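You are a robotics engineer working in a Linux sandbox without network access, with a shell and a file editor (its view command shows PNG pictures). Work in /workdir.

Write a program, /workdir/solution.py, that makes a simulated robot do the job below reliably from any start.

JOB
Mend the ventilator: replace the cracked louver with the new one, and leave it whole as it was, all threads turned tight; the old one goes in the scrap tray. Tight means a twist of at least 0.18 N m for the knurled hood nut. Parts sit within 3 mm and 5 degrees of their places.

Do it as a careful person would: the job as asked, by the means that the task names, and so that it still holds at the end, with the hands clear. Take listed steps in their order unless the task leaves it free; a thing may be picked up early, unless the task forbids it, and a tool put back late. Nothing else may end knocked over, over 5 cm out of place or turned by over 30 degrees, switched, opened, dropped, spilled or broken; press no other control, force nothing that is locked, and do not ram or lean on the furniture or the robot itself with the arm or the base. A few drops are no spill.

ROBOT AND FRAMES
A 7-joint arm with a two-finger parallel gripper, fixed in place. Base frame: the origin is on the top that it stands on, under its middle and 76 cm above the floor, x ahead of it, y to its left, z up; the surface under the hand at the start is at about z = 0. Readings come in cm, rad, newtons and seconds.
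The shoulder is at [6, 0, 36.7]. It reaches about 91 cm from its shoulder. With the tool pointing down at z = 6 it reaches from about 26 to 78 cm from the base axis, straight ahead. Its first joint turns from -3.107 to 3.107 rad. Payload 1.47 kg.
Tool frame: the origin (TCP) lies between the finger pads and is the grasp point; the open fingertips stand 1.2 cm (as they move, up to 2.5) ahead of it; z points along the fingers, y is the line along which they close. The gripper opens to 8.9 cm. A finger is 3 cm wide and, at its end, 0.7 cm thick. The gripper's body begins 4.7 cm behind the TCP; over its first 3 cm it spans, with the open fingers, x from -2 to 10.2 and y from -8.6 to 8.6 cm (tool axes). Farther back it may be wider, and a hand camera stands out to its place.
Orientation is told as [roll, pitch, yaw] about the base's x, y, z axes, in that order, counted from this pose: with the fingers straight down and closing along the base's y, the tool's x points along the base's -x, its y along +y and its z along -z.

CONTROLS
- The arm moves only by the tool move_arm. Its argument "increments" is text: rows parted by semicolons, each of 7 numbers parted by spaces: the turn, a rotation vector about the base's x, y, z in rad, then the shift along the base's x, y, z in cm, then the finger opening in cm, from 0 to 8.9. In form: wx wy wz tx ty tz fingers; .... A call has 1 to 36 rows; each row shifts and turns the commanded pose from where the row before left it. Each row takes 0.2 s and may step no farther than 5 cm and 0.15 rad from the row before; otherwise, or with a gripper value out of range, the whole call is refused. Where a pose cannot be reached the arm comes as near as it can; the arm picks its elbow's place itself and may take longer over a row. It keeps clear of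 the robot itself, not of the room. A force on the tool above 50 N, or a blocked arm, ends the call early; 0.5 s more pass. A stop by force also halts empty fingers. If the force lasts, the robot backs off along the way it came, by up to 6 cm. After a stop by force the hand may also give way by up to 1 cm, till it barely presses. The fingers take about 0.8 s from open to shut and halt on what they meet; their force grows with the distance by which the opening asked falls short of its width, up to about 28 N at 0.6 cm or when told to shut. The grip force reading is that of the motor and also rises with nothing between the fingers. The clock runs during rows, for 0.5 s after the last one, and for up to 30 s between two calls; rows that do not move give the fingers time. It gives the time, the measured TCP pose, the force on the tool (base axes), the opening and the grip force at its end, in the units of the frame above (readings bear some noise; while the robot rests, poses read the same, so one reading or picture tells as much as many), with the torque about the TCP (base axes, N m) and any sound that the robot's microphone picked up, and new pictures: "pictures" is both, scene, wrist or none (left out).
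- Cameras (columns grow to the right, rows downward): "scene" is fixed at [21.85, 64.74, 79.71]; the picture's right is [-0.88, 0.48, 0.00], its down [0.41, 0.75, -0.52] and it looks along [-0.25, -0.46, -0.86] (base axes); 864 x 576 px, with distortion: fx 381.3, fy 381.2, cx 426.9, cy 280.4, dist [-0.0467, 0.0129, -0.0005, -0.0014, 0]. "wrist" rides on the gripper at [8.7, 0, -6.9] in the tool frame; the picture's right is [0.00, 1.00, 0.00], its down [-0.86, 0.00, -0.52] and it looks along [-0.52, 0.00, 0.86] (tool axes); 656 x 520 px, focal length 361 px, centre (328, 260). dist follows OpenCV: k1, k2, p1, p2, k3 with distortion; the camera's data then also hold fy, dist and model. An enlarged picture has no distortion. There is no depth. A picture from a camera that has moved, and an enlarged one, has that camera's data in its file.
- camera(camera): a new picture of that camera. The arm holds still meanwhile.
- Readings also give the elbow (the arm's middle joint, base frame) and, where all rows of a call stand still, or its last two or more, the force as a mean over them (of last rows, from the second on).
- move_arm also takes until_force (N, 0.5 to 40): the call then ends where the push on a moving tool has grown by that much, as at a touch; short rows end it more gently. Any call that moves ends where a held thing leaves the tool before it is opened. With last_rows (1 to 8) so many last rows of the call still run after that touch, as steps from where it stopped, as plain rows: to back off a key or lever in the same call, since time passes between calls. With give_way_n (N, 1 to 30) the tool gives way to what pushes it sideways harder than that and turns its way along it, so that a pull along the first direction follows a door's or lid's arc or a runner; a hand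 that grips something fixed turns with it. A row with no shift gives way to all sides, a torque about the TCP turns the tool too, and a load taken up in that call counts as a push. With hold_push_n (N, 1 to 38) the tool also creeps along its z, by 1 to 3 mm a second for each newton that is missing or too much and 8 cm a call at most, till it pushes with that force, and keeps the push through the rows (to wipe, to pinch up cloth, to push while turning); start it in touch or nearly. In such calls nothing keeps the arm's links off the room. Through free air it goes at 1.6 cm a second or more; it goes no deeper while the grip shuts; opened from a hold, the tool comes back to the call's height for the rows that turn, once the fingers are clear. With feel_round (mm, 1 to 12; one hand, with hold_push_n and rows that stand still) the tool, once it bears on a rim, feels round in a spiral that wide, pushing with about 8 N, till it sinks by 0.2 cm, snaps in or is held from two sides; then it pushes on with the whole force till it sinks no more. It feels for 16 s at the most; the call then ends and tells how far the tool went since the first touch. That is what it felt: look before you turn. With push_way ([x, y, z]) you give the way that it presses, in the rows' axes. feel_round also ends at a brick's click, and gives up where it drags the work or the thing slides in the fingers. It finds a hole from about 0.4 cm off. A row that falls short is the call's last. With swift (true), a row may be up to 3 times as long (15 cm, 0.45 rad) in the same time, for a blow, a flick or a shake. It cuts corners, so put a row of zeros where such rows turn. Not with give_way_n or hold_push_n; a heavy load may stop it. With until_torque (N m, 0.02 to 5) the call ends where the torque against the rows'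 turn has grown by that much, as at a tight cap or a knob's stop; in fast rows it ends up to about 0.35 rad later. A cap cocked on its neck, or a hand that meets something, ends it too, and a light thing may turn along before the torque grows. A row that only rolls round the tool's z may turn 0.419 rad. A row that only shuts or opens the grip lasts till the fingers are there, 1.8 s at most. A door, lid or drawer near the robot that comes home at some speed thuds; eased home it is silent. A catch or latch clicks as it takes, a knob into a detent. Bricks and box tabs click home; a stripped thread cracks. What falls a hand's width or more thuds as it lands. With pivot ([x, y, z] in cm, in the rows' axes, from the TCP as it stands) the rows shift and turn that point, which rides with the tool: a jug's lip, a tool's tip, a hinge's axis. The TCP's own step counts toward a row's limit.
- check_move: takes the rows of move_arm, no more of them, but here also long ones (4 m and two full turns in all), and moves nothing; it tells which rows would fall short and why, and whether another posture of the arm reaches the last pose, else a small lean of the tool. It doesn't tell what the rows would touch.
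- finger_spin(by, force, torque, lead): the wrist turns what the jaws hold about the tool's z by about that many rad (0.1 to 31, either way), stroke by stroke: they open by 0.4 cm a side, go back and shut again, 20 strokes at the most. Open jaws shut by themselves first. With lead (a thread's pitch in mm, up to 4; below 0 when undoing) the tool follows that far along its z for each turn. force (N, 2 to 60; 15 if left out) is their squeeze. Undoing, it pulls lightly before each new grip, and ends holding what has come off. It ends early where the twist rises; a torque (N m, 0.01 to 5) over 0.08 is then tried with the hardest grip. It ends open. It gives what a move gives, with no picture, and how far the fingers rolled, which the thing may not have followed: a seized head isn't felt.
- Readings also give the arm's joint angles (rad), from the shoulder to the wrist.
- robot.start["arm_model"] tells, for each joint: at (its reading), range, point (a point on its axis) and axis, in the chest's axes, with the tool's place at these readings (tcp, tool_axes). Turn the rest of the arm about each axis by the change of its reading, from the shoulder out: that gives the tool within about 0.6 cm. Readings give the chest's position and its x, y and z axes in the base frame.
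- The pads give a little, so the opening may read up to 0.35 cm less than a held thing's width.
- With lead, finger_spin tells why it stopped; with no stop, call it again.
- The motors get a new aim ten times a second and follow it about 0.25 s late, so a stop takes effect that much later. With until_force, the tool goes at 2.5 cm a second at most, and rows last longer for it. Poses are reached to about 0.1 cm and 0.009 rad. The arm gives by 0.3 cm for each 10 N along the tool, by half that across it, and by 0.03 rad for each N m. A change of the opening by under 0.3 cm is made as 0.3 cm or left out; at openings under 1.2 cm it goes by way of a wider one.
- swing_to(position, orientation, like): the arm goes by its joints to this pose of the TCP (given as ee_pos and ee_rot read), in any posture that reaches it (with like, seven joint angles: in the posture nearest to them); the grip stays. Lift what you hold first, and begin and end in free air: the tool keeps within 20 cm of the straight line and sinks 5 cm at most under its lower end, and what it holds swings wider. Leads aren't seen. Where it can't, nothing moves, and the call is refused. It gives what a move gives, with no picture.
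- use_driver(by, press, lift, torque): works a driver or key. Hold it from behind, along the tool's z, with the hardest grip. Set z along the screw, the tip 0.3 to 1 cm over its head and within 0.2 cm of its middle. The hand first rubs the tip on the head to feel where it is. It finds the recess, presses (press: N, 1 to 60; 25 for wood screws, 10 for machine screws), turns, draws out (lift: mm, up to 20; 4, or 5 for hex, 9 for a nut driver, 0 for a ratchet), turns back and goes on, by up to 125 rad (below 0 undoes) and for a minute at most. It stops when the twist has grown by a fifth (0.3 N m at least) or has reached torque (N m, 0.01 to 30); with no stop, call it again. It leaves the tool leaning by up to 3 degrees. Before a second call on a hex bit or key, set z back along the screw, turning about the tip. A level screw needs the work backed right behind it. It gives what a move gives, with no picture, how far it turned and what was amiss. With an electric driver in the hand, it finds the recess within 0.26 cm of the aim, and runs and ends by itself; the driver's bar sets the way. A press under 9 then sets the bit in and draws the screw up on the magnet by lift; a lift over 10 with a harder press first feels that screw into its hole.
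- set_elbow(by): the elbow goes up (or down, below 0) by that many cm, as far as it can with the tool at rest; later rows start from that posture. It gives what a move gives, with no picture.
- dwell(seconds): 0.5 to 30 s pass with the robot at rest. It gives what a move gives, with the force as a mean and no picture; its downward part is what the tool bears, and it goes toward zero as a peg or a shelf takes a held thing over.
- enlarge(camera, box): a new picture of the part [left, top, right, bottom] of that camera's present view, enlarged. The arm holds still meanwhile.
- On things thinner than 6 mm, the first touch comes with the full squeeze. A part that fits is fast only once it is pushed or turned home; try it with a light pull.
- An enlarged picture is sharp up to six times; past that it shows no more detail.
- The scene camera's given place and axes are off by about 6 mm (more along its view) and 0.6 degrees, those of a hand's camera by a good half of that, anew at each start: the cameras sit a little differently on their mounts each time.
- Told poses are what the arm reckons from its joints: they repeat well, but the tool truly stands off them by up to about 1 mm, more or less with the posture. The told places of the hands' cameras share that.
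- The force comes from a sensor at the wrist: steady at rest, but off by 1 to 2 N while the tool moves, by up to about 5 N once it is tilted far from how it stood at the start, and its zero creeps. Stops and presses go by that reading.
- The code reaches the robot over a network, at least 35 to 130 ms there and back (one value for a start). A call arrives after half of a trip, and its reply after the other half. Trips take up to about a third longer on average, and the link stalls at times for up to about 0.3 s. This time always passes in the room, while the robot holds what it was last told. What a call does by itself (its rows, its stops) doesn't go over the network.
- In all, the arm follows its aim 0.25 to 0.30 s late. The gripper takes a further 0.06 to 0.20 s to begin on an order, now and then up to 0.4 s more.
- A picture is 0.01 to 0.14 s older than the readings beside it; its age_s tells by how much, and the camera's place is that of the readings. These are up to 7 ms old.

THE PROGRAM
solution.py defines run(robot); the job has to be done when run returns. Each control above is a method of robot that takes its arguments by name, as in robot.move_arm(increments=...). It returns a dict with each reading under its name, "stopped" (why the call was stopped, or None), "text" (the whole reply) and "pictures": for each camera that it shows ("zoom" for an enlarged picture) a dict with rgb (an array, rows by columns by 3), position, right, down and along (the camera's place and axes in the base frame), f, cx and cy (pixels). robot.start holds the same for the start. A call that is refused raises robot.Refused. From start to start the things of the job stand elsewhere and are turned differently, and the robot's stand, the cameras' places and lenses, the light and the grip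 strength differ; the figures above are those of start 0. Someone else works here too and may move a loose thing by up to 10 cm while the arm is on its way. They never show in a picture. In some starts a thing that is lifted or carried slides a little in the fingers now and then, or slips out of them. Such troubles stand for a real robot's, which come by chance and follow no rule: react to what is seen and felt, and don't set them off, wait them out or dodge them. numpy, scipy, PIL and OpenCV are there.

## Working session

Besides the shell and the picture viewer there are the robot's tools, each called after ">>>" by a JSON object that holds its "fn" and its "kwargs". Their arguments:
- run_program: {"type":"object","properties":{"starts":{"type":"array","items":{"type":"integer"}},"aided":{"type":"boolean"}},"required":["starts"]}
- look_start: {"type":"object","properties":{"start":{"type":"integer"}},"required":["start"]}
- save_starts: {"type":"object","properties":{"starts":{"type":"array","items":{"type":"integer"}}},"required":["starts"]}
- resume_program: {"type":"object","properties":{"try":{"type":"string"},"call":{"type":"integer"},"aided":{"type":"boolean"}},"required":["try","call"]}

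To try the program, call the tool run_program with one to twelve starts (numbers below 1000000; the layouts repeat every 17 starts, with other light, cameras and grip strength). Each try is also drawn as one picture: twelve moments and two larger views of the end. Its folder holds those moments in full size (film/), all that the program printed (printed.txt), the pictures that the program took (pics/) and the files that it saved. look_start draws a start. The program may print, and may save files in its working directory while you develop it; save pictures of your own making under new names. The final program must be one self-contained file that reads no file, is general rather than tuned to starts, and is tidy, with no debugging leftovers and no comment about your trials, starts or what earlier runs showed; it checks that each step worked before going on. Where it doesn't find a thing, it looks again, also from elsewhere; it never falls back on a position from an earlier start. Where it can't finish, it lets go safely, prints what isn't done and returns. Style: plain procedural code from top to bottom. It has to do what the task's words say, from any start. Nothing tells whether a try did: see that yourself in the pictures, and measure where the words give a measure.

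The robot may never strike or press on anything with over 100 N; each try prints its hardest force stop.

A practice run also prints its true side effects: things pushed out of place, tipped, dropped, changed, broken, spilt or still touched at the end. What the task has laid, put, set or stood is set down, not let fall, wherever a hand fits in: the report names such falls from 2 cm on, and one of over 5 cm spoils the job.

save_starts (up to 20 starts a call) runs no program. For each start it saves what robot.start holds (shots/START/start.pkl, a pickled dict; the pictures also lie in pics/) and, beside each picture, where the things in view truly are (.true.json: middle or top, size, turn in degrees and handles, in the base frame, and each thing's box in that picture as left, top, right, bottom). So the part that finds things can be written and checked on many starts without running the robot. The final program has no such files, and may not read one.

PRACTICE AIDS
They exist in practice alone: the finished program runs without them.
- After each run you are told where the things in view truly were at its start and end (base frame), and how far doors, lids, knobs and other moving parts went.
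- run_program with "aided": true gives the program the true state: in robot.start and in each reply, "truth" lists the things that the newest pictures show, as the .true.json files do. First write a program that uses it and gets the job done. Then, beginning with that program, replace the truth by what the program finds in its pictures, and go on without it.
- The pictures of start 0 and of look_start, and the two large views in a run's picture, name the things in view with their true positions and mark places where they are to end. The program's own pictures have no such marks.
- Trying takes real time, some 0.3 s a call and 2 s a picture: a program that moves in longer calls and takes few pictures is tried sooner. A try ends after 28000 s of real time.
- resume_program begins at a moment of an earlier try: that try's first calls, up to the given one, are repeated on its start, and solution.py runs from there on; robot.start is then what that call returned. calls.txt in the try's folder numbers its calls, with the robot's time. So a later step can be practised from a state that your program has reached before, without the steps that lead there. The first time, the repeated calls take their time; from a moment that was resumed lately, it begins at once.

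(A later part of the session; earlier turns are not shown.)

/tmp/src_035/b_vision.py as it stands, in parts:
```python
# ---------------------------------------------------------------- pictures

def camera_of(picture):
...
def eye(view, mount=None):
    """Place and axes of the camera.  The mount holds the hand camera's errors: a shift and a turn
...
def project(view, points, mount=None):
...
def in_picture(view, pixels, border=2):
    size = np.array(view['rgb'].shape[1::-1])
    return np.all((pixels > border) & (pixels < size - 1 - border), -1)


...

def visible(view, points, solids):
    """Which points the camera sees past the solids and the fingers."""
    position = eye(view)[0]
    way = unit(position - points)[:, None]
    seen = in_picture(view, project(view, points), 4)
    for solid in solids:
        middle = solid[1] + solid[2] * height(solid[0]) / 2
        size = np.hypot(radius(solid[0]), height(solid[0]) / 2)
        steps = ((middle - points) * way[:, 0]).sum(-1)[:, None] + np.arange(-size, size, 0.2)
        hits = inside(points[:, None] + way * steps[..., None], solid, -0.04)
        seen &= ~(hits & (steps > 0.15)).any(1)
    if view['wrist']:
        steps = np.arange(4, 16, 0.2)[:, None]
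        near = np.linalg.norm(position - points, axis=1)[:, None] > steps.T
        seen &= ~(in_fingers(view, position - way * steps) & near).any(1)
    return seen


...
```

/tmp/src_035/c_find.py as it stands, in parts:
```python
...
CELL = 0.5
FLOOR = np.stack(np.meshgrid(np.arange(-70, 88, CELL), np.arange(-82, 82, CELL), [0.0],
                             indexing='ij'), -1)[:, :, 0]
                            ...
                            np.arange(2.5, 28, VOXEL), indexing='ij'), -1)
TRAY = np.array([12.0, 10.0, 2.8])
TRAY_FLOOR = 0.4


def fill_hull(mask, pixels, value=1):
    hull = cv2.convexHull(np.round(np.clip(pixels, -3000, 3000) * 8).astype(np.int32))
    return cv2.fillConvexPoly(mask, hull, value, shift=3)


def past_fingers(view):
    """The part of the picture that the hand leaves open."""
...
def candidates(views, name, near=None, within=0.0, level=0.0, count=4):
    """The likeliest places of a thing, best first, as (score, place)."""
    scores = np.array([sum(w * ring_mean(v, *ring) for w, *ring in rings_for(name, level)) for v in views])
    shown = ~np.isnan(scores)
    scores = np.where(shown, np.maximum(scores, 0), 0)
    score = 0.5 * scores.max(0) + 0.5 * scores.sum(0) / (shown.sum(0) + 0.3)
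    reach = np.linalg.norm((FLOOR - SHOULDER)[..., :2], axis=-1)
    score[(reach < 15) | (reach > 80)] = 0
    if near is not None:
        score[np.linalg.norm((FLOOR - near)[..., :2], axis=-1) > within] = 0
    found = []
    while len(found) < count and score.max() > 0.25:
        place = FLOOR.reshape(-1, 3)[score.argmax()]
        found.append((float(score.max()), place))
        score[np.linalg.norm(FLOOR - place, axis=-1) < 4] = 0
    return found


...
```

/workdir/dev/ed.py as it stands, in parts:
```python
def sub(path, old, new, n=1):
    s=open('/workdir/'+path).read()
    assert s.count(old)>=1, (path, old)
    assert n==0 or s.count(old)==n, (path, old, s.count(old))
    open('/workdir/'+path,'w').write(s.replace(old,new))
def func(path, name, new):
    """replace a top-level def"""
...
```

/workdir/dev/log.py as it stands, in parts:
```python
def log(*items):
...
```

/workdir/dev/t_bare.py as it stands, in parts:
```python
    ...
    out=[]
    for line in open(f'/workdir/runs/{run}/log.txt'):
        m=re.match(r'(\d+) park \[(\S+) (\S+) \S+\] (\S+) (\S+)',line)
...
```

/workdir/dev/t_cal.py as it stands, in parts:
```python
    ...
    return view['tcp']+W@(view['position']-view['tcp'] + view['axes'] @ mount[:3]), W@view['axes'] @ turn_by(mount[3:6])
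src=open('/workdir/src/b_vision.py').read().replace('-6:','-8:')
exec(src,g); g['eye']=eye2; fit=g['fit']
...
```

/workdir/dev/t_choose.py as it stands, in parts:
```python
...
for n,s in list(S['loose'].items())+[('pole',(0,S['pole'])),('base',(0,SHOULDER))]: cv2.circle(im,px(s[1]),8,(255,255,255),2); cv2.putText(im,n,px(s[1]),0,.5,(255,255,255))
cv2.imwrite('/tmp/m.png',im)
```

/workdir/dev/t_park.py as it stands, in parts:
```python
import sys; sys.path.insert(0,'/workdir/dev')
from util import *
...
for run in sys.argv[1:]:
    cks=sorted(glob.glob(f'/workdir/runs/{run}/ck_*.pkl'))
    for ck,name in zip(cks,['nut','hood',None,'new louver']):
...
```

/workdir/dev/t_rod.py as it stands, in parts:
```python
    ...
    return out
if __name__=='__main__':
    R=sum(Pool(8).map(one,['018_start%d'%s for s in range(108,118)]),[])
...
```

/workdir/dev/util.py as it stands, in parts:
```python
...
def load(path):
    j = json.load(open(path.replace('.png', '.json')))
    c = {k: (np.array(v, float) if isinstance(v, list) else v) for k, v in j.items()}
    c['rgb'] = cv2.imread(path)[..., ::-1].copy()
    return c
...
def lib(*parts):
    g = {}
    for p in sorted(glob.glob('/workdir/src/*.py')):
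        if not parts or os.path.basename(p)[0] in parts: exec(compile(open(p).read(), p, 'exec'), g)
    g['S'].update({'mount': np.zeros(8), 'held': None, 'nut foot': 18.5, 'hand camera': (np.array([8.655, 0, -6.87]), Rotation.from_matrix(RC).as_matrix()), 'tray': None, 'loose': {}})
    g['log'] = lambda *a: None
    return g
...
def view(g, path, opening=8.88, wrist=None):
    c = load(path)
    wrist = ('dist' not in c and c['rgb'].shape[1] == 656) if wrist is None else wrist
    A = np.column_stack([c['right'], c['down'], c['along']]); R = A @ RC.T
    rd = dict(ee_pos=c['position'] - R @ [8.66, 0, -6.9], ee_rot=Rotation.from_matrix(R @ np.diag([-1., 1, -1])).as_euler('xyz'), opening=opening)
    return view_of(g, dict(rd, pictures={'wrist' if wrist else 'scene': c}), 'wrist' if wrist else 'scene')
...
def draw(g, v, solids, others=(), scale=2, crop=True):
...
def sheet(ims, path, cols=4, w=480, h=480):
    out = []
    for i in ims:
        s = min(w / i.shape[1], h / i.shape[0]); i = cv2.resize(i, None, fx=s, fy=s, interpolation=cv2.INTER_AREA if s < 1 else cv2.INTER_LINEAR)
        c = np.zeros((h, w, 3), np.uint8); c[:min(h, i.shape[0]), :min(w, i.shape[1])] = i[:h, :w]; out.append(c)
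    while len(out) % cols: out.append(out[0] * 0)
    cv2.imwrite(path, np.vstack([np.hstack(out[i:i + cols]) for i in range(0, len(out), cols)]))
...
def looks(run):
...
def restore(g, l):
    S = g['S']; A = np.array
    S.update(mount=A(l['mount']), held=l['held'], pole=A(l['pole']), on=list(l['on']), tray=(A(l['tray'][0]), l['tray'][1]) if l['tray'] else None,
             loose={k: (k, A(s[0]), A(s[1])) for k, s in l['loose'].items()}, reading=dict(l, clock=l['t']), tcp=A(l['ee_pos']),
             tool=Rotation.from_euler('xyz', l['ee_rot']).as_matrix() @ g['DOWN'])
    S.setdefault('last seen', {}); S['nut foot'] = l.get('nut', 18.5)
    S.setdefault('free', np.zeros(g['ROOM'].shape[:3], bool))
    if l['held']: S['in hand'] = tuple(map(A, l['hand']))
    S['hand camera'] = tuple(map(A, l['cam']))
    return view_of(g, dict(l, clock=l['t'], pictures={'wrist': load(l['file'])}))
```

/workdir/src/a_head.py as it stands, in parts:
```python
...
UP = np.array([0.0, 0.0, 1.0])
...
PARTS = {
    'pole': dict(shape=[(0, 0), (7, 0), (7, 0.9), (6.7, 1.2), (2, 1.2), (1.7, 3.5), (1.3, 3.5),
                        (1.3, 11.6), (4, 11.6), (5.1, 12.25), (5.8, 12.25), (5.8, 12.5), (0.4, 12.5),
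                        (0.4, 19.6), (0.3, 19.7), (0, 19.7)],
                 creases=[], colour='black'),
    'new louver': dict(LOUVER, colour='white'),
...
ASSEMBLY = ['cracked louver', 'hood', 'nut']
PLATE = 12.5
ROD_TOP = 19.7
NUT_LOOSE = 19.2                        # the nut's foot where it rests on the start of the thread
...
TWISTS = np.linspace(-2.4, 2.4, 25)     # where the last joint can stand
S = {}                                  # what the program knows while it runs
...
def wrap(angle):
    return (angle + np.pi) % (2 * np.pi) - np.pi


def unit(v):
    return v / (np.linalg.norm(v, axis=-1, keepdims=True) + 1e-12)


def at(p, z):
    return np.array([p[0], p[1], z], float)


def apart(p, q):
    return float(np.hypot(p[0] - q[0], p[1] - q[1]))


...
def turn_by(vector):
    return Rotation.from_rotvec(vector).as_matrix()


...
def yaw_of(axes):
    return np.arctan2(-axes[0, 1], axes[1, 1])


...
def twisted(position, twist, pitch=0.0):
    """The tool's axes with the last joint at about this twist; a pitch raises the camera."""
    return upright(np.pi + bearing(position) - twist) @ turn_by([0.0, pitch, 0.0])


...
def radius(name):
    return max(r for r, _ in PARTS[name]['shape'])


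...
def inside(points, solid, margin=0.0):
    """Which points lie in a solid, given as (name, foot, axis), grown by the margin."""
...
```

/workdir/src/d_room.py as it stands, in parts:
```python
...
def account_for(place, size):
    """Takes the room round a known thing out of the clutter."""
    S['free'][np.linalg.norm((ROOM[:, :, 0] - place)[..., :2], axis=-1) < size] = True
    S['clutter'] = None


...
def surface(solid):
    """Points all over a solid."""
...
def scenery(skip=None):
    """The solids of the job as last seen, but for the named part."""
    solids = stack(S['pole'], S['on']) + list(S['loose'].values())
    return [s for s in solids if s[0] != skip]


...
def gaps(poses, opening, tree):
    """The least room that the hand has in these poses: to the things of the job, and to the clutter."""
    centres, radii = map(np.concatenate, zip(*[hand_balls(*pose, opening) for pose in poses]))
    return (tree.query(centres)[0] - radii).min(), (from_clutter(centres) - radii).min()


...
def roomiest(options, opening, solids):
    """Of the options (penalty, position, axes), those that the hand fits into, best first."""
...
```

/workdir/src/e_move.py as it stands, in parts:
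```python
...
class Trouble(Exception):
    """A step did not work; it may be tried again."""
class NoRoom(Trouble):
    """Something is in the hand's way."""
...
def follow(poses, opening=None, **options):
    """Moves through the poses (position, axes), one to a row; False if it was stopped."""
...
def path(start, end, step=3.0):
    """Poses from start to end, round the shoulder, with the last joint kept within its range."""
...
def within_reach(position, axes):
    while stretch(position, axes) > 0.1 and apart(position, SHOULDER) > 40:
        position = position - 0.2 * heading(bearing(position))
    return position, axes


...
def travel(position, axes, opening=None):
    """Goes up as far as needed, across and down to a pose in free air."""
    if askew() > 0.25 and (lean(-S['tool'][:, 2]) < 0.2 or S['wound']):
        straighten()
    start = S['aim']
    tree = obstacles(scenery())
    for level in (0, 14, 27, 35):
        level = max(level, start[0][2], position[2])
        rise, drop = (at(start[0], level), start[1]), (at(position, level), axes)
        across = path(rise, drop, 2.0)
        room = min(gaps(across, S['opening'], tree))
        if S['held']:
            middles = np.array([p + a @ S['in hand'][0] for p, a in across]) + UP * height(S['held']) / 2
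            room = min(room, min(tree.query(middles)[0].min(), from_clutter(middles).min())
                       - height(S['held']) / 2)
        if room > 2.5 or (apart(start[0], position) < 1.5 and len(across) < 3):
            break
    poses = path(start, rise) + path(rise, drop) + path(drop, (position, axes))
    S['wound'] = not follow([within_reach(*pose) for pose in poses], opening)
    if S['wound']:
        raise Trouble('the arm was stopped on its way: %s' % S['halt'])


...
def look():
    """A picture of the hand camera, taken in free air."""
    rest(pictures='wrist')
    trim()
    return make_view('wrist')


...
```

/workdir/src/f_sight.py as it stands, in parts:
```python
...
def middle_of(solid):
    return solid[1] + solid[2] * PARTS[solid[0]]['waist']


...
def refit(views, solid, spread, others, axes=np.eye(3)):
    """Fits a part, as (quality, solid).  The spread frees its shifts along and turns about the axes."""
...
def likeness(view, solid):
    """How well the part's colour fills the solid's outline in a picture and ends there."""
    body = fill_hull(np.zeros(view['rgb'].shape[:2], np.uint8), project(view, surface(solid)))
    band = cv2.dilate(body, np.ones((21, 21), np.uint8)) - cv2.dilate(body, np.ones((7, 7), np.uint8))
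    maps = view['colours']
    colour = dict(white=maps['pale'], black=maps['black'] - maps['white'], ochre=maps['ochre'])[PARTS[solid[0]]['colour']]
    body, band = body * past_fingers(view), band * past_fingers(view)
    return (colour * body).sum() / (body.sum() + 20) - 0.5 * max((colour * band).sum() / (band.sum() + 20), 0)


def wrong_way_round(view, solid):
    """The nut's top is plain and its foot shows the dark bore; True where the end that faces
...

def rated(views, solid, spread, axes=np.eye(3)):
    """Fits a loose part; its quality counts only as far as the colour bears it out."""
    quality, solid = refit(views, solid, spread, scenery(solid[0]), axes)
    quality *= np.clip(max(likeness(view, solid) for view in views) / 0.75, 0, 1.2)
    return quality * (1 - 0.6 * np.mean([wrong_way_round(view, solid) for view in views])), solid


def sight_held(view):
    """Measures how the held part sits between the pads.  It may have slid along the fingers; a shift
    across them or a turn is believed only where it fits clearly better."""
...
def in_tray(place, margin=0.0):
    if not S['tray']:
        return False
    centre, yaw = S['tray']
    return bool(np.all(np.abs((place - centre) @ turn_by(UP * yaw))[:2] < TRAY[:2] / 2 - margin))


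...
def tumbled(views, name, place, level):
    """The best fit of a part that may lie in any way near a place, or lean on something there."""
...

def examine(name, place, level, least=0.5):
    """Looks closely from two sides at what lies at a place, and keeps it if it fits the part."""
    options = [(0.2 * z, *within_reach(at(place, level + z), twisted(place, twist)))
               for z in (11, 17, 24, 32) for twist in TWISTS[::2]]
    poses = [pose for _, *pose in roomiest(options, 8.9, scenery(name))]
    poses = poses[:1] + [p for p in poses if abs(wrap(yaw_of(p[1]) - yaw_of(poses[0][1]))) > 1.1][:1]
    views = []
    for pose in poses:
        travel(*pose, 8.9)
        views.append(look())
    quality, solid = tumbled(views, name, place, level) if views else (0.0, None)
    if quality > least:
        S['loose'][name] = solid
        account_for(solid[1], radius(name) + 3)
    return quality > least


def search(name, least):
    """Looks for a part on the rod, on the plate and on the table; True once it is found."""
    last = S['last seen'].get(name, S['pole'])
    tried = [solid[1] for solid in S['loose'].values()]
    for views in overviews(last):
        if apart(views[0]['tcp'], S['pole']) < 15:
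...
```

View /workdir/runs/036_start125/film.png

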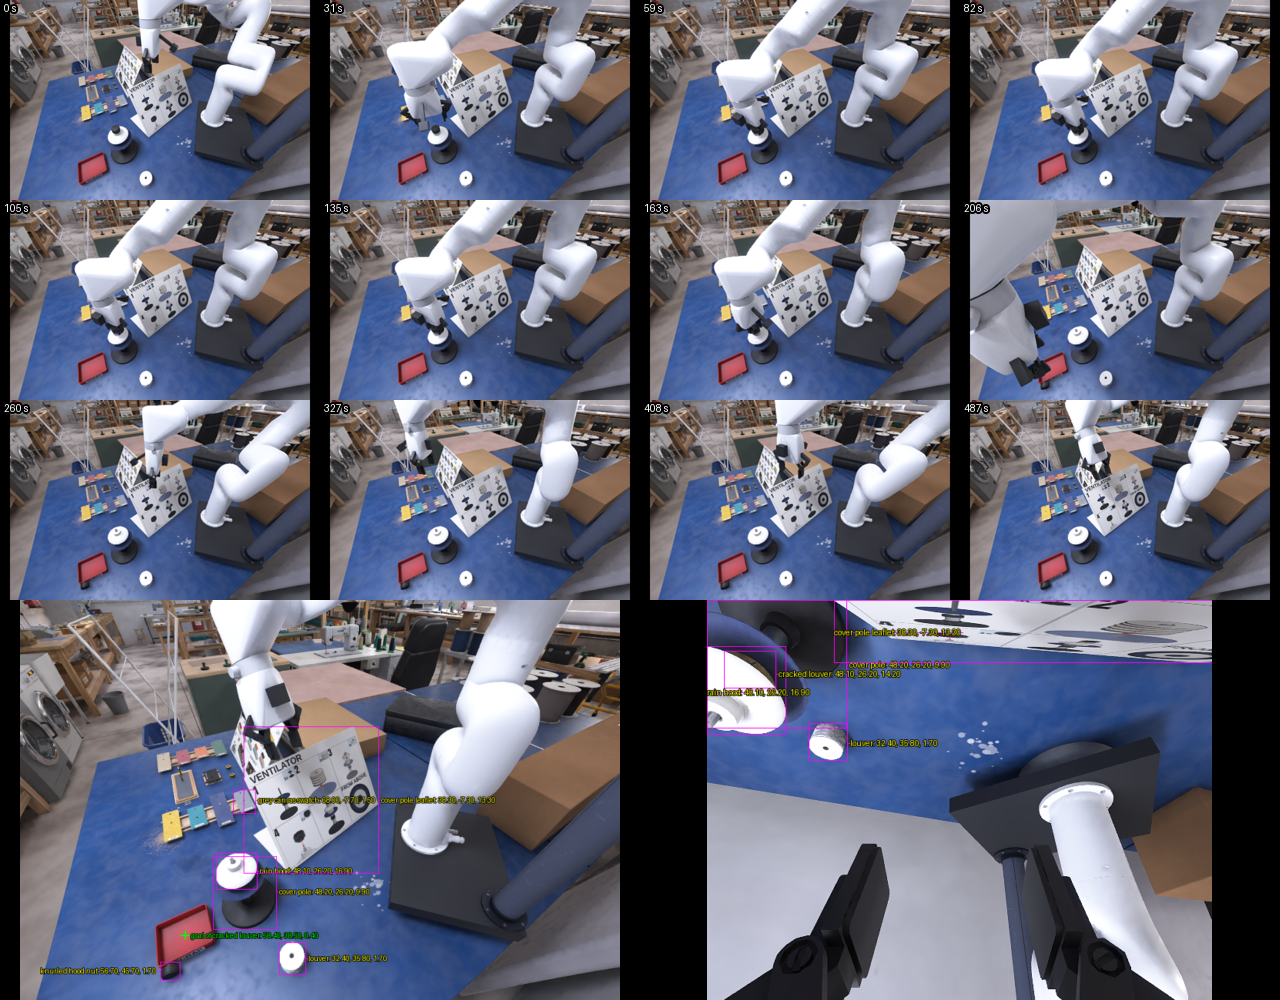

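```bash
cd /workdir && cat > dev/t_find.py <<'EOF'
"""re-rates every logged examine"""
import sys; sys.path.insert(0,'/workdir/dev')
from util import *
import re,pickle,gzip
from multiprocessing import Pool
np.set_printoptions(suppress=True,precision=2,linewidth=200)
g=lib(); S=g['S']; globals().update({k:v for k,v in g.items() if not k.startswith('__')})
def cases():
    for run in sys.argv[1:]:
        lines=open(f'/workdir/runs/{run}/log.txt').read().split('\n')
        for line in lines:
            m=re.match(r'(\d+) tumbled (.*?) \[\[(\S+) (\S+) (\S+) (\S+) ',line)
            if m: yield run,int(m[1]),m[2],float(m[3]),np.array([float(m[4]),float(m[5]),0]),PLATE*(float(m[6])>12)
def setup(c):
    run,t,name,old,place,level=c
    L=[l for l in looks(run) if t-9<l['t']<t+0.6 and apart(l['ee_pos'],place)<9 and l['ee_pos'][2]<36+level][-2:]
    cks=sorted(glob.glob(f'/workdir/runs/{run}/ck_*.pkl')); ck=([f for f in cks if int(f[-8:-4])<=t] or cks)[-1]
    S.update(pickle.load(gzip.open(ck))); S['clutter']=None
    views=[restore(g,l) for l in L]; S['loose'].pop(name,None)
    return L,views
def one(c):
    run,t,name,old,place,level=c
    L,views=setup(c)
    if not views: return None
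    q,s=tumbled(views,name,place,level)
    if s is None: return None
    ground=[]
    for v in views:
        body=fill_hull(np.zeros(v['rgb'].shape[:2],np.uint8),project(v,surface(s)))
        band=(cv2.dilate(body,np.ones((31,31),np.uint8))-cv2.dilate(body,np.ones((7,7),np.uint8)))*past_fingers(v)
        ground.append((np.maximum(v['colours']['table'],v['colours']['red'])*band).sum()/(band.sum()+20))
    d=np.linalg.norm((FLOOR-middle_of(s))[...,:2],axis=-1)
    text='%s %4d %s old %.2f new %.2f like %s ground %s bare %.2f z %s mid %s ax %s'%(run,t,name[:4],old,q,np.array([likeness(v,s) for v in views]),np.array(ground),S['bare'][d<radius(name)+2].mean(),[round(l['ee_pos'][2]) for l in L],middle_of(s).round(1),s[2])
    im=draw(g,views[0],[s],scenery(name),2); cv2.putText(im,'%s %d %.2f'%(run[9:],t,q),(2,14),0,.45,(0,255,255))
    return q,text,im
if __name__=='__main__':
    R=sorted([r for r in Pool(os.cpu_count()).map(one,list(cases())) if r],key=lambda r:-r[0])
    for q,text,im in R:
        if q>0.2: print(text)
    sheet([r[2] for r in R if r[0]>0.3][-60:],'/tmp/m.png',10,170,170)
EOF
nproc; grep -l tumbled runs/0[23]*/log.txt; time OMP_NUM_THREADS=1 python3 dev/t_find.py $(grep -l tumbled runs/03*/log.txt | cut -d/ -f2)
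```

```text
2
runs/028_start115/log.txt
runs/031_start1/log.txt
runs/031_start12/log.txt
runs/031_start14/log.txt
runs/031_start4/log.txt
runs/031_start7/log.txt
runs/031_start9/log.txt
runs/035_start125/log.txt
runs/035_start131/log.txt
runs/036_start125/log.txt
031_start4  466 nut old 0.91 new 1.10 like [0.9 0.9] ground [1. 1.] bare 1.00 z [11, 11] mid [36.6 22.2  1.4] ax [0. 0. 1.]
031_start7  433 nut old 0.79 new 0.96 like [0.89] ground [1.] bare 1.00 z [11] mid [ 47.3 -17.5   1.4] ax [0. 0. 1.]
031_start1  620 nut old 0.81 new 0.95 like [0.84 0.89] ground [0.21 0.14] bare 1.00 z [32, 32] mid [ -2.6 -56.3   1.7] ax [ 0.61 -0.36  0.71]
031_start7  378 nut old 0.79 new 0.94 like [0.75 0.89] ground [1.   0.98] bare 1.00 z [11, 11] mid [42.5  3.1  1.4] ax [0. 0. 1.]
035_start131  389 hood old 0.78 new 0.93 like [1. 1.] ground [0.95 0.99] bare 1.00 z [11, 11] mid [24.  43.8  2.5] ax [0. 0. 1.]
031_start14  265 nut old 0.82 new 0.92 like [0.84 0.85] ground [1. 1.] bare 1.00 z [11, 11] mid [33.5 49.9  1.4] ax [0. 0. 1.]
031_start1  568 nut old 0.71 new 0.85 like [0.93 0.72] ground [0.76 0.49] bare 1.00 z [11, 11] mid [ 30.5 -53.8   1.4] ax [0. 0. 1.]
035_start131  282 new  old 0.65 new 0.78 like [1.   0.99] ground [0.98 0.99] bare 0.62 z [11, 11] mid [29.2 22.4  1.7] ax [0. 0. 1.]
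031_start7  217 nut old 0.52 new 0.77 like [0.9 0.9] ground [1. 1.] bare 1.00 z [11, 11] mid [43.1 -2.5  1.2] ax [-0.03  0.03 -1.  ]
035_start131  504 nut old 0.64 new 0.77 like [0.89 0.89] ground [0.99 0.97] bare 1.00 z [11, 11] mid [36.4 35.4  1.7] ax [-0.99 -0.14  0.  ]
031_start4  240 nut old 0.55 new 0.76 like [0.83 0.87] ground [1. 1.] bare 1.00 z [11, 11] mid [35.7 10.4  1.7] ax [-0.07 -1.    0.06]
031_start14  194 nut old 0.65 new 0.76 like [0.86 0.88] ground [1. 1.] bare 1.00 z [11, 11] mid [28.  46.9  0.9] ax [ 0.  0. -1.]
031_start1  727 nut old 0.50 new 0.75 like [0.9  0.84] ground [0.5  0.73] bare 1.00 z [11, 11] mid [ 29.  -54.8   1.8] ax [ 0.74 -0.66  0.09]
031_start4  374 nut old 0.65 new 0.74 like [0.84 0.86] ground [1.   0.99] bare 1.00 z [11, 11] mid [36.3 10.2  1.7] ax [-0.45 -0.89  0.  ]
031_start1  492 nut old 0.53 new 0.74 like [0.93 0.82] ground [0.63 0.55] bare 1.00 z [11, 11] mid [ 33.8 -52.2   1.2] ax [-0.06  0.01 -1.  ]
031_start12  204 nut old 0.58 new 0.74 like [0.83 0.85] ground [1. 1.] bare 1.00 z [11, 11] mid [34.  41.1  1.1] ax [-0.05  0.01 -1.  ]
035_start131  463 nut old 0.54 new 0.73 like [0.93 0.93] ground [1.   0.97] bare 1.00 z [11, 11] mid [41.  37.3  1.3] ax [-0.04 -0.02 -1.  ]
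031_start9  203 nut old 0.63 new 0.72 like [0.85 0.87] ground [0.99 1.  ] bare 1.00 z [11, 11] mid [39.7 44.2  0.9] ax [ 0.  0. -1.]
031_start12  432 nut old 0.75 new 0.72 like [0.71] ground [0.69] bare 0.69 z [17] mid [45.9 29.2  1.7] ax [0.43 0.56 0.71]
031_start4  202 nut old 0.48 new 0.70 like [0.89 0.92] ground [1. 1.] bare 1.00 z [11, 11] mid [30.4 28.3  1.2] ax [-0.04 -0.03 -1.  ]
031_start7  293 nut old 0.59 new 0.68 like [0.78 0.87] ground [1. 1.] bare 0.00 z [11, 11] mid [63.7  8.5  1.7] ax [0.98 0.19 0.  ]
031_start12  245 nut old 0.67 new 0.67 like [0.75 0.75] ground [1. 1.] bare 1.00 z [11, 11] mid [36.4 36.3  1.7] ax [-1.  -0.1  0. ]
031_start1  688 nut old 0.55 new 0.66 like [0.95 0.94] ground [0.7  0.64] bare 1.00 z [11, 11] mid [ 31.5 -55.6   0.9] ax [ 0.  0. -1.]
031_start7  264 nut old 0.44 new 0.63 like [0.7] ground [1.] bare 1.00 z [11] mid [63.6  8.4  1.7] ax [0.99 0.13 0.  ]
031_start1  196 nut old 0.52 new 0.62 like [0.91 0.86] ground [0.72 0.77] bare 1.00 z [11, 11] mid [ 24.2 -54.6   1.7] ax [0.99 0.12 0.  ]
031_start9  243 nut old 0.53 new 0.60 like [0.75 0.72] ground [0.99 0.99] bare 1.00 z [11, 11] mid [36.  37.7  1.7] ax [-0.98  0.19  0.06]
031_start4  333 nut old 0.50 new 0.60 like [0.89 0.97] ground [1.   0.96] bare 1.00 z [11, 11] mid [31.6 26.5  0.9] ax [ 0.  0. -1.]
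031_start1  532 nut old 0.51 new 0.60 like [0.88 0.79] ground [0.74 0.78] bare 1.00 z [11, 11] mid [ 30.3 -53.4   1.7] ax [-0.93 -0.37  0.  ]
031_start1  282 nut old 0.50 new 0.59 like [0.94 0.94] ground [0.77 0.61] bare 1.00 z [11, 11] mid [ 33.7 -52.2   0.9] ax [ 0.  0. -1.]
035_start125  555 nut old 0.56 new 0.59 like [0.79 0.7 ] ground [0.98 0.99] bare 0.60 z [11, 11] mid [56.6 45.8  1.7] ax [-0.64  0.77  0.  ]
031_start14  230 nut old 0.61 new 0.58 like [0.68 0.71] ground [1. 1.] bare 1.00 z [11, 11] mid [33.5 50.   1.7] ax [0.79 0.61 0.  ]
036_start125  431 nut old 0.50 new 0.50 like [ 0.9 -0.5] ground [0.   0.06] bare 0.00 z [24, 24] mid [39.7  6.6  1.7] ax [ 0.9  -0.43  0.  ]
035_start125  364 nut old 0.00 new 0.48 like [ 0.91 -0.48] ground [0. 0.] bare 0.00 z [17, 24] mid [39.5  4.1  1.7] ax [ 0.6  -0.37  0.71]
035_start125  223 nut old 0.49 new 0.48 like [0.72 0.73] ground [0.99 0.98] bare 0.60 z [11, 11] mid [56.6 45.8  1.7] ax [-0.65  0.76  0.  ]
031_start1  452 nut old 0.51 new 0.47 like [ 0.66 -0.51] ground [0.37 0.  ] bare 0.78 z [24, 24] mid [ 29.  -38.5   2.9] ax [-0.89 -0.46  0.  ]
031_start1  372 nut old 0.48 new 0.45 like [-0.94  0.71] ground [0.   0.28] bare 0.83 z [17, 24] mid [ 33.5 -29.5   2.9] ax [-0.14  0.99  0.  ]
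035_start125  395 nut old 0.42 new 0.45 like [-0.99  0.74] ground [0.   0.57] bare 0.52 z [17, 24] mid [43.3 29.   2.9] ax [ 0.87 -0.5   0.  ]
036_start125  223 nut old 0.43 new 0.43 like [0.72 0.72] ground [0.99 0.98] bare 0.60 z [11, 11] mid [56.6 45.8  1.7] ax [-0.64  0.77  0.  ]
036_start125  402 nut old 0.38 new 0.38 like [ 0.56 -0.99] ground [0.76 0.  ] bare 0.49 z [24, 24] mid [44.4 30.4  2.9] ax [-0.78  0.63  0.  ]
031_start12  341 nut old 0.13 new 0.38 like [-0.98  0.52] ground [0.   0.77] bare 0.92 z [24, 24] mid [48.7 16.   2.9] ax [ 0.01 -1.    0.  ]
035_start125  304 nut old 0.37 new 0.37 like [-0.99  0.75] ground [0.   0.67] bare 0.57 z [24, 24] mid [42.9 28.2  2.9] ax [ 0.95 -0.33  0.  ]
031_start1  299 nut old 0.36 new 0.33 like [ 0.64 -0.59] ground [0.33 0.  ] bare 0.75 z [17, 17] mid [ 33.3 -41.5   2.9] ax [0.1 1.  0. ]
031_start1  400 nut old 0.34 new 0.32 like [ 0.58 -0.92] ground [0.5 0. ] bare 0.84 z [24, 24] mid [ 37.3 -30.8   2.9] ax [-0.47 -0.88  0.  ]
031_start1  325 nut old 0.32 new 0.30 like [0.65 0.61] ground [0.21 0.69] bare 0.84 z [24, 24] mid [ 36.9 -40.5   2.9] ax [-0.56  0.83  0.  ]
031_start1  335 nut old 0.31 new 0.30 like [-0.84  0.73] ground [0.4  0.31] bare 0.81 z [24, 24] mid [ 36.9 -30.3   2.9] ax [0.43 0.9  0.  ]
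035_start125  321 nut old 0.31 new 0.29 like [-0.67  0.65] ground [0.   0.36] bare 0.48 z [17, 17] mid [44.6 30.9  1.7] ax [ 0.56 -0.83  0.  ]
036_start125  264 nut old 0.28 new 0.28 like [-0.52  0.47] ground [0. 0.] bare 0.00 z [32, 32] mid [37.8  6.5  1.7] ax [-0.89  0.45  0.  ]
031_start12  387 nut old 0.30 new 0.28 like [-0.51  0.59] ground [0. 0.] bare 0.00 z [32, 32] mid [34.7 -1.9  1.7] ax [ 0.81 -0.59  0.  ]
031_start12  331 nut old 0.33 new 0.27 like [0.64 0.17] ground [0.34 0.03] bare 0.73 z [17, 17] mid [43.6 23.7  2.9] ax [ 1.   -0.06  0.  ]
031_start1  443 nut old 0.28 new 0.26 like [0.62 0.4 ] ground [0.07 0.11] bare 0.75 z [17, 24] mid [ 33.2 -41.4   2.9] ax [0.1 1.  0. ]
035_start125  235 nut old 0.28 new 0.26 like [0.63 0.49] ground [0.36 0.52] bare 0.83 z [17, 24] mid [52.8 30.3  2.9] ax [-0.74 -0.67  0.  ]
035_start125  441 nut old 0.27 new 0.25 like [0.55 0.65] ground [0.64 0.36] bare 0.57 z [24, 24] mid [51.3 21.1  2.9] ax [-0.41  0.91  0.  ]
035_start125  526 nut old 0.27 new 0.25 like [0.64 0.44] ground [0.36 0.58] bare 0.69 z [17, 24] mid [54.3 25.3  2.9] ax [-0.99  0.15  0.  ]
031_start1  363 nut old 0.26 new 0.25 like [0.61 0.37] ground [0.34 0.2 ] bare 0.79 z [17, 24] mid [ 28.8 -38.9   2.9] ax [0.82 0.58 0.  ]
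035_start125  497 nut old 0.26 new 0.24 like [0.52 0.64] ground [0.52 0.37] bare 0.51 z [24, 24] mid [52.5 22.   2.9] ax [-0.66  0.75  0.  ]
036_start125  392 nut old 0.20 new 0.23 like [0.47 0.6 ] ground [0.39 0.31] bare 0.17 z [32, 32] mid [19.1 56.2  1.7] ax [-0.27  0.65  0.71]
real	0m46.032s
user	1m29.307s
sys	0m0.534s
```

View /tmp/m.png

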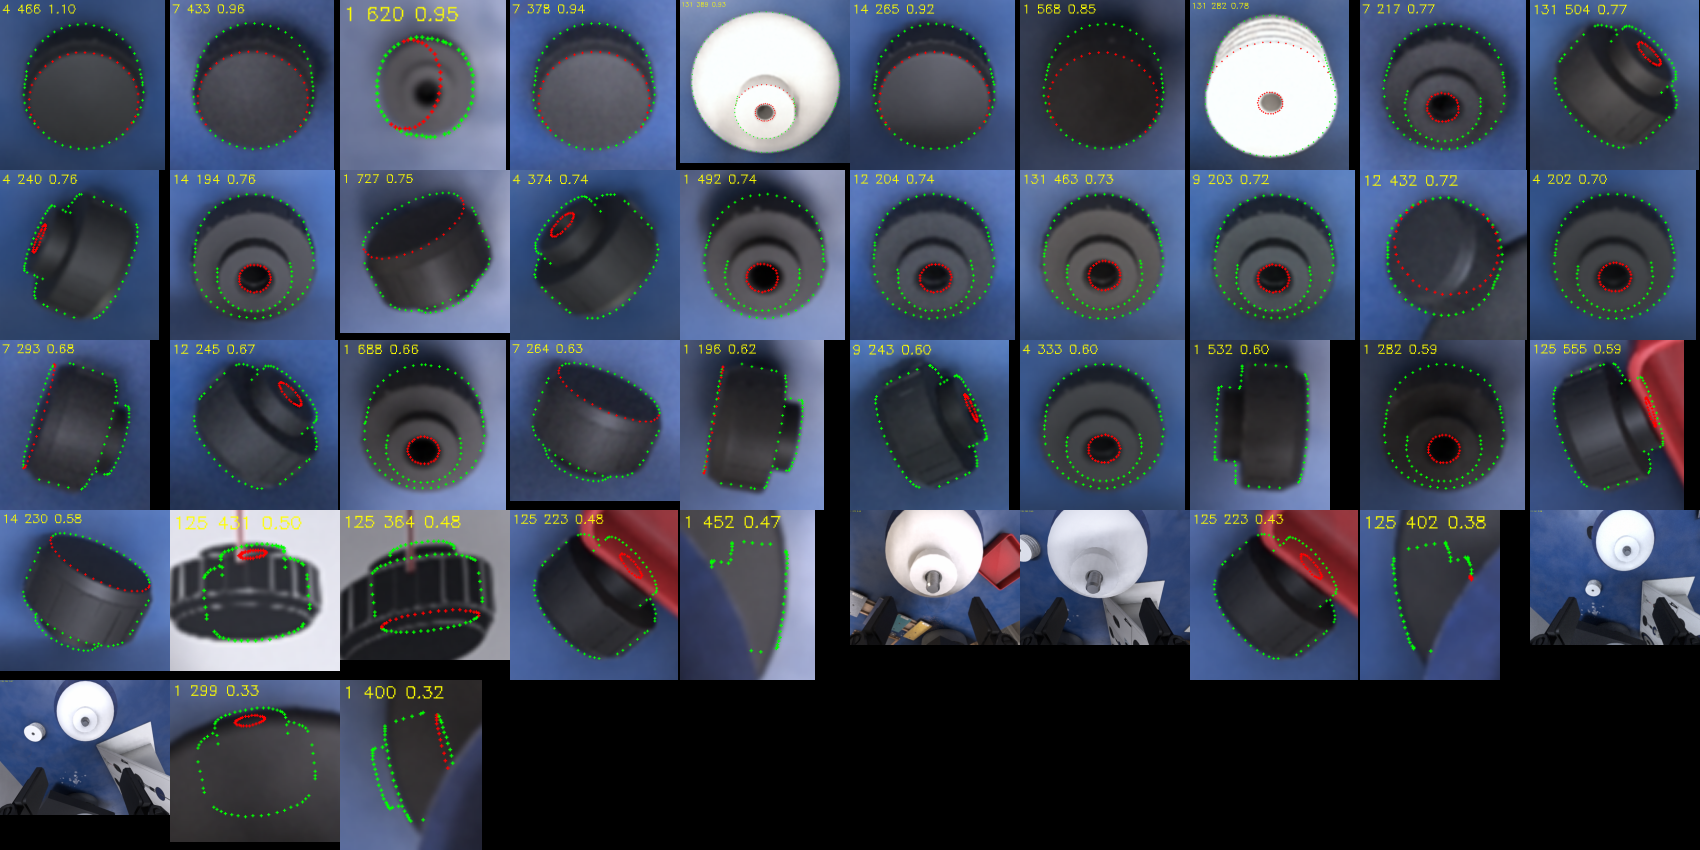

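```bash
cd /workdir && cat > /tmp/e5.py <<'EOF'
import sys; sys.path.insert(0,'/workdir/dev')
from ed import *
func('src/f_sight.py', 'in_tray', '')
sub('src/c_find.py', '''TRAY = np.array([12.0, 10.0, 2.8])
TRAY_FLOOR = 0.4
''', '')
sub('src/a_head.py', '''PLATE = 12.5
''', '''TRAY = np.array([12.0, 10.0, 2.8])
TRAY_FLOOR = 0.4
PLATE = 12.5
''')
sub('src/a_head.py', '''# ---------------------------------------------------------------- pictures
''', '''def in_tray(points, margin=0.0):
    """Which points lie over the tray's floor, by the margin inside its walls."""
    if not S['tray']:
        return np.zeros(points.shape[:-1], bool)
    centre, yaw = S['tray']
    return np.all(np.abs((points - centre) @ turn_by(UP * yaw))[..., :2] < TRAY[:2] / 2 - margin, -1)


# ---------------------------------------------------------------- pictures
''')
sub('src/b_vision.py', '''def visible(view, points, solids):
    """Which points the camera sees past the solids and the fingers."""
    position = eye(view)[0]
    way = unit(position - points)[:, None]
    seen = in_picture(view, project(view, points), 4)
''', '''def past_tray(view, points):
    """Which points the camera sees over the tray's walls."""
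    way = eye(view)[0] - points
    at_rim = points + way * np.maximum(TRAY[2] - points[:, 2:], 0) / np.maximum(way[:, 2:], 1)
    return (in_tray(points, 0.2) & in_tray(at_rim, 0.2)) | ~in_tray(at_rim) & ~in_tray(points, 0.2) | (points[:, 2] > TRAY[2])


def visible(view, points, solids):
    """Which points the camera sees past the solids, the tray's walls and the fingers."""
    position = eye(view)[0]
    way = unit(position - points)[:, None]
    seen = in_picture(view, project(view, points), 4) & past_tray(view, points)
''')
sub('src/b_vision.py', "    return (in_tray(points, 0.2) & in_tray(at_rim, 0.2)) | ~in_tray(at_rim) & ~in_tray(points, 0.2) | (points[:, 2] > TRAY[2])", "    return in_tray(points, 0.2) == in_tray(at_rim, 0.2)")
sub('src/f_sight.py', '''    body = fill_hull(np.zeros(view['rgb'].shape[:2], np.uint8), project(view, surface(solid)))
''', '''    points = surface(solid)
    points = points[past_tray(view, points) | (points[:, 2] == points[:, 2].max())]
    body = fill_hull(np.zeros(view['rgb'].shape[:2], np.uint8), project(view, points))
''')
func('src/f_sight.py', 'rated', '''
def rated(views, solid, spread, axes=np.eye(3)):
    """Fits a loose part; its quality counts only as far as its colour bears it out in all the views."""
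    others = scenery(solid[0])
    quality, solid = refit(views, solid, spread, others, axes)
    shown = [view for view in views if visible(view, middle_of(solid)[None] + UP, others)[0]] or views
    quality *= min(np.mean([max(likeness(view, solid), 0) for view in shown]) / 0.75, 1.2)
    return quality * (1 - 0.6 * np.mean([wrong_way_round(view, solid) for view in shown])), solid
''')
sub('src/c_find.py', '''    if near is not None:
''', '''    if name in PARTS and name != 'pole':
        by_bare = ndimage.distance_transform_edt(~S['bare']) * CELL < radius(name) + 1.5
        score[~(by_bare | in_tray(FLOOR) | (np.linalg.norm(FLOOR - S['pole'], axis=-1) < 8))] = 0
    if near is not None:
''')
sub('src/c_find.py', '''    """The likeliest places of a thing, best first, as (score, place)."""''', '''    """The likeliest places of a thing, best first, as (score, place).  A loose part can only be on
    the open table, in the tray or on the pole, which rules out pictures of it on a leaflet."""''')
func('src/f_sight.py', 'examine', '''
def examine(name, place, level, least=0.5):
    """Looks closely from two sides at what lies at a place, and keeps it if it fits the part."""
    options = []
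    for z in (11, 17, 24, 32):
        for twist in TWISTS[::2]:
            position, axes = within_reach(at(place, level + z), twisted(place, twist))
            line = np.linspace(at(place, level + 2.5), position + axes @ S['hand camera'][0], 80)
            hidden = any(inside(line, solid, 1.0).any() for solid in scenery(name))
            options.append((0.2 * z + 4 * hidden, position, axes))
    poses = [pose for _, *pose in roomiest(options, 8.9, scenery(name))]
    poses = poses[:1] + [p for p in poses if abs(wrap(yaw_of(p[1]) - yaw_of(poses[0][1]))) > 1.1][:1]
    views = []
    for pose in poses:
        travel(*pose, 8.9)
        views.append(look())
    quality, solid = tumbled(views, name, place, level) if views else (0.0, None)
    if quality > least:
        S['loose'][name] = solid
        account_for(solid[1], radius(name) + 3)
    return quality > least
''')
sub('src/e_move.py', '''    """Goes up as far as needed, across and down to a pose in free air."""''', '''    """Goes up as far as needed, across and down to a pose in free air; close to clutter it feels
    its way."""''')
sub('src/e_move.py', '''    poses = path(start, rise) + path(rise, drop) + path(drop, (position, axes))
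    S['wound'] = not follow([within_reach(*pose) for pose in poses], opening)
    if S['wound']:
        raise Trouble('the arm was stopped on its way: %s' % S['halt'])
''', '''    brisk, wary = path(start, rise) + path(rise, drop), path(drop, (position, axes), 2.0)
    while wary and gaps(wary[:1], opening or S['opening'], tree)[1] > 0.5:
        brisk.append(wary.pop(0))
    if wary:
        log('wary', len(wary), position)
    S['wound'] = not (follow([within_reach(*pose) for pose in brisk], opening)
                      and follow([within_reach(*pose) for pose in wary], until_force=8))
    if S['wound']:
        raise NoRoom('the arm was stopped on its way: %s' % S['halt'])
''')
sub('dev/util.py', "S.setdefault('free',", "S.setdefault('bare', np.ones(g['FLOOR'].shape[:2], bool)); S.setdefault('free',")
EOF
python3 /tmp/e5.py && OMP_NUM_THREADS=1 python3 dev/t_find.py $(grep -l tumbled runs/03*/log.txt | cut -d/ -f2) | cut -c1-150
```

```text
Traceback (most recent call last):
  File "/tmp/e5.py", line 12, in <module>
    sub('src/a_head.py', '''# ---------------------------------------------------------------- pictures
    ~~~^^^^^^^^^^^^^^^^^^^^^^^^^^^^^^^^^^^^^^^^^^^^^^^^^^^^^^^^^^^^^^^^^^^^^^^^^^^^^^^^^^^^^^^^^^^^^^^^
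  File "/workdir/dev/ed.py", line 3, in sub
    assert s.count(old)>=1, (path, old)
           ^^^^^^^^^^^^^^^
AssertionError: ('src/a_head.py', '# ---------------------------------------------------------------- pictures\n')
```

```bash
cd /workdir && python3 - <<'EOF'
s=open('/tmp/e5.py').read()
a=s.index("func('src/f_sight.py', 'in_tray'"); b=s.index("sub('src/a_head.py', '''# -----")
s=s[:a]+s[b:]
s=s.replace("sub('src/a_head.py', '''# -----","sub('src/b_vision.py', '''# -----")
open('/tmp/e5.py','w').write(s)
EOF
python3 /tmp/e5.py && head -14 src/b_vision.py && OMP_NUM_THREADS=1 python3 dev/t_find.py $(grep -l tumbled runs/03*/log.txt | cut -d/ -f2) | cut -c1-150
```

```text
def in_tray(points, margin=0.0):
    """Which points lie over the tray's floor, by the margin inside its walls."""
    if not S['tray']:
        return np.zeros(points.shape[:-1], bool)
    centre, yaw = S['tray']
    return np.all(np.abs((points - centre) @ turn_by(UP * yaw))[..., :2] < TRAY[:2] / 2 - margin, -1)


# ---------------------------------------------------------------- pictures

def camera_of(picture):
    axes = np.column_stack([picture[k] for k in ('right', 'down', 'along')])
    return np.array(picture['position'], float), Rotation.from_matrix(axes).as_matrix()

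031_start4  466 nut old 0.91 new 1.10 like [0.9 0.9] ground [1. 1.] bare 1.00 z [11, 11] mid [36.6 22.2  1.4] ax [0. 0. 1.]
031_start7  433 nut old 0.79 new 0.96 like [0.89] ground [1.] bare 1.00 z [11] mid [ 47.3 -17.5   1.4] ax [0. 0. 1.]
035_start131  389 hood old 0.78 new 0.93 like [1. 1.] ground [0.95 0.99] bare 1.00 z [11, 11] mid [24.  43.8  2.5] ax [0. 0. 1.]
031_start1  620 nut old 0.81 new 0.93 like [0.85 0.87] ground [0.2  0.15] bare 1.00 z [32, 32] mid [ -2.6 -56.3   1.7] ax [ 0.04 -0.71  0.71]
035_start125  555 nut old 0.56 new 0.92 like [0.84 0.92] ground [0.98 0.99] bare 0.60 z [11, 11] mid [56.6 45.8  1.7] ax [-0.64  0.77  0.  ]
031_start14  265 nut old 0.82 new 0.92 like [0.84 0.85] ground [1. 1.] bare 1.00 z [11, 11] mid [33.5 49.9  1.4] ax [0. 0. 1.]
035_start125  223 nut old 0.49 new 0.89 like [0.84 0.89] ground [0.99 0.98] bare 0.60 z [11, 11] mid [56.6 45.8  1.7] ax [-0.65  0.76  0.  ]
031_start7  378 nut old 0.79 new 0.86 like [0.75 0.89] ground [1.   0.98] bare 1.00 z [11, 11] mid [42.5  3.1  1.4] ax [0. 0. 1.]
036_start125  223 nut old 0.43 new 0.82 like [0.83 0.88] ground [0.99 0.98] bare 0.60 z [11, 11] mid [56.6 45.8  1.7] ax [-0.64  0.77  0.  ]
035_start131  282 new  old 0.65 new 0.78 like [1.   0.99] ground [0.98 0.99] bare 0.62 z [11, 11] mid [29.2 22.4  1.7] ax [0. 0. 1.]
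031_start1  568 nut old 0.71 new 0.78 like [0.93 0.72] ground [0.76 0.49] bare 1.00 z [11, 11] mid [ 30.5 -53.8   1.4] ax [0. 0. 1.]
031_start7  217 nut old 0.52 new 0.77 like [0.9 0.9] ground [1. 1.] bare 1.00 z [11, 11] mid [43.1 -2.5  1.2] ax [-0.03  0.03 -1.  ]
035_start131  504 nut old 0.64 new 0.76 like [0.89 0.89] ground [0.99 0.97] bare 1.00 z [11, 11] mid [36.4 35.4  1.7] ax [-0.99 -0.14  0.  ]
031_start14  194 nut old 0.65 new 0.75 like [0.86 0.88] ground [1. 1.] bare 1.00 z [11, 11] mid [28.  46.9  0.9] ax [ 0.  0. -1.]
031_start4  240 nut old 0.55 new 0.74 like [0.83 0.87] ground [1. 1.] bare 1.00 z [11, 11] mid [35.7 10.4  1.7] ax [-0.07 -1.    0.06]
031_start4  374 nut old 0.65 new 0.74 like [0.84 0.86] ground [1.   0.99] bare 1.00 z [11, 11] mid [36.3 10.2  1.7] ax [-0.45 -0.89  0.  ]
035_start131  463 nut old 0.54 new 0.73 like [0.93 0.93] ground [1.   0.97] bare 1.00 z [11, 11] mid [41.  37.3  1.3] ax [-0.04 -0.02 -1.  ]
031_start12  204 nut old 0.58 new 0.73 like [0.83 0.85] ground [1. 1.] bare 1.00 z [11, 11] mid [34.  41.1  1.1] ax [-0.05  0.01 -1.  ]
031_start1  727 nut old 0.50 new 0.72 like [0.9  0.84] ground [0.5  0.73] bare 1.00 z [11, 11] mid [ 29.  -54.8   1.8] ax [ 0.74 -0.66  0.09]
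031_start12  432 nut old 0.75 new 0.72 like [0.71] ground [0.69] bare 0.69 z [17] mid [45.9 29.2  1.7] ax [0.43 0.56 0.71]
031_start1  492 nut old 0.53 new 0.72 like [0.93 0.82] ground [0.63 0.55] bare 1.00 z [11, 11] mid [ 33.8 -52.2   1.2] ax [-0.06  0.01 -1.  ]
031_start9  203 nut old 0.63 new 0.72 like [0.85 0.87] ground [0.99 1.  ] bare 1.00 z [11, 11] mid [39.7 44.2  0.9] ax [ 0.  0. -1.]
031_start7  293 nut old 0.59 new 0.70 like [0.78 0.87] ground [1. 1.] bare 0.00 z [11, 11] mid [63.7  8.5  1.7] ax [0.98 0.19 0.  ]
031_start4  202 nut old 0.48 new 0.70 like [0.89 0.92] ground [1. 1.] bare 1.00 z [11, 11] mid [30.4 28.3  1.2] ax [-0.04 -0.03 -1.  ]
031_start12  245 nut old 0.67 new 0.67 like [0.75 0.75] ground [1. 1.] bare 1.00 z [11, 11] mid [36.4 36.3  1.7] ax [-1.  -0.1  0. ]
031_start1  688 nut old 0.55 new 0.66 like [0.95 0.94] ground [0.7  0.64] bare 1.00 z [11, 11] mid [ 31.5 -55.6   0.9] ax [ 0.  0. -1.]
031_start7  264 nut old 0.44 new 0.63 like [0.7] ground [1.] bare 1.00 z [11] mid [63.6  8.4  1.7] ax [0.99 0.13 0.  ]
031_start1  196 nut old 0.52 new 0.61 like [0.91 0.86] ground [0.72 0.77] bare 1.00 z [11, 11] mid [ 24.2 -54.6   1.7] ax [0.99 0.12 0.  ]
031_start4  333 nut old 0.50 new 0.60 like [0.89 0.97] ground [1.   0.96] bare 1.00 z [11, 11] mid [31.6 26.5  0.9] ax [ 0.  0. -1.]
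031_start1  282 nut old 0.50 new 0.59 like [0.94 0.94] ground [0.77 0.61] bare 1.00 z [11, 11] mid [ 33.7 -52.2   0.9] ax [ 0.  0. -1.]
031_start9  243 nut old 0.53 new 0.59 like [0.75 0.72] ground [0.99 0.99] bare 1.00 z [11, 11] mid [36.  37.7  1.7] ax [-0.98  0.19  0.06]
031_start14  230 nut old 0.61 new 0.57 like [0.68 0.71] ground [1. 1.] bare 1.00 z [11, 11] mid [33.5 50.   1.7] ax [0.79 0.61 0.  ]
031_start1  532 nut old 0.51 new 0.57 like [0.88 0.79] ground [0.74 0.78] bare 1.00 z [11, 11] mid [ 30.3 -53.4   1.7] ax [-0.93 -0.37  0.  ]
031_start1  452 nut old 0.51 new 0.47 like [ 0.66 -0.51] ground [0.37 0.  ] bare 0.78 z [24, 24] mid [ 29.  -38.5   2.9] ax [-0.89 -0.46  0.  ]
031_start1  372 nut old 0.48 new 0.45 like [-0.94  0.71] ground [0.   0.28] bare 0.83 z [17, 24] mid [ 33.5 -29.5   2.9] ax [-0.14  0.99  0.  ]
035_start125  395 nut old 0.42 new 0.45 like [-0.99  0.74] ground [0.   0.57] bare 0.52 z [17, 24] mid [43.3 29.   2.9] ax [ 0.87 -0.5   0.  ]
036_start125  402 nut old 0.38 new 0.38 like [ 0.56 -0.99] ground [0.76 0.  ] bare 0.49 z [24, 24] mid [44.4 30.4  2.9] ax [-0.78  0.63  0.  ]
031_start12  341 nut old 0.13 new 0.38 like [-0.98  0.52] ground [0.   0.77] bare 0.92 z [24, 24] mid [48.7 16.   2.9] ax [ 0.01 -1.    0.  ]
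035_start125  304 nut old 0.37 new 0.37 like [-0.99  0.75] ground [0.   0.67] bare 0.57 z [24, 24] mid [42.9 28.2  2.9] ax [ 0.95 -0.33  0.  ]
031_start1  299 nut old 0.36 new 0.33 like [ 0.64 -0.59] ground [0.33 0.  ] bare 0.75 z [17, 17] mid [ 33.3 -41.5   2.9] ax [0.1 1.  0. ]
031_start1  400 nut old 0.34 new 0.32 like [ 0.58 -0.92] ground [0.5 0. ] bare 0.84 z [24, 24] mid [ 37.3 -30.8   2.9] ax [-0.47 -0.88  0.  ]
031_start1  335 nut old 0.31 new 0.30 like [-0.84  0.73] ground [0.4  0.31] bare 0.81 z [24, 24] mid [ 36.9 -30.3   2.9] ax [0.43 0.9  0.  ]
031_start1  325 nut old 0.32 new 0.29 like [0.65 0.61] ground [0.21 0.69] bare 0.84 z [24, 24] mid [ 36.9 -40.5   2.9] ax [-0.56  0.83  0.  ]
035_start125  321 nut old 0.31 new 0.29 like [-0.67  0.65] ground [0.   0.36] bare 0.48 z [17, 17] mid [44.6 30.9  1.7] ax [ 0.56 -0.83  0.  ]
031_start12  331 nut old 0.33 new 0.27 like [0.64 0.17] ground [0.34 0.03] bare 0.73 z [17, 17] mid [43.6 23.7  2.9] ax [ 1.   -0.06  0.  ]
035_start125  441 nut old 0.27 new 0.24 like [0.55 0.65] ground [0.64 0.36] bare 0.57 z [24, 24] mid [51.3 21.1  2.9] ax [-0.41  0.91  0.  ]
035_start125  235 nut old 0.28 new 0.23 like [0.63 0.49] ground [0.36 0.52] bare 0.83 z [17, 24] mid [52.8 30.3  2.9] ax [-0.74 -0.67  0.  ]
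035_start125  497 nut old 0.26 new 0.22 like [0.52 0.64] ground [0.52 0.37] bare 0.51 z [24, 24] mid [52.5 22.   2.9] ax [-0.66  0.75  0.  ]
031_start1  443 nut old 0.28 new 0.22 like [0.62 0.4 ] ground [0.07 0.11] bare 0.75 z [17, 24] mid [ 33.2 -41.4   2.9] ax [0.1 1.  0. ]
035_start125  526 nut old 0.27 new 0.21 like [0.64 0.44] ground [0.36 0.58] bare 0.69 z [17, 24] mid [54.3 25.3  2.9] ax [-0.99  0.15  0.  ]
036_start125  392 nut old 0.20 new 0.21 like [0.53 0.62] ground [0.38 0.3 ] bare 0.16 z [32, 32] mid [18.6 55.8  1.7] ax [-0.92  0.4   0.  ]
```

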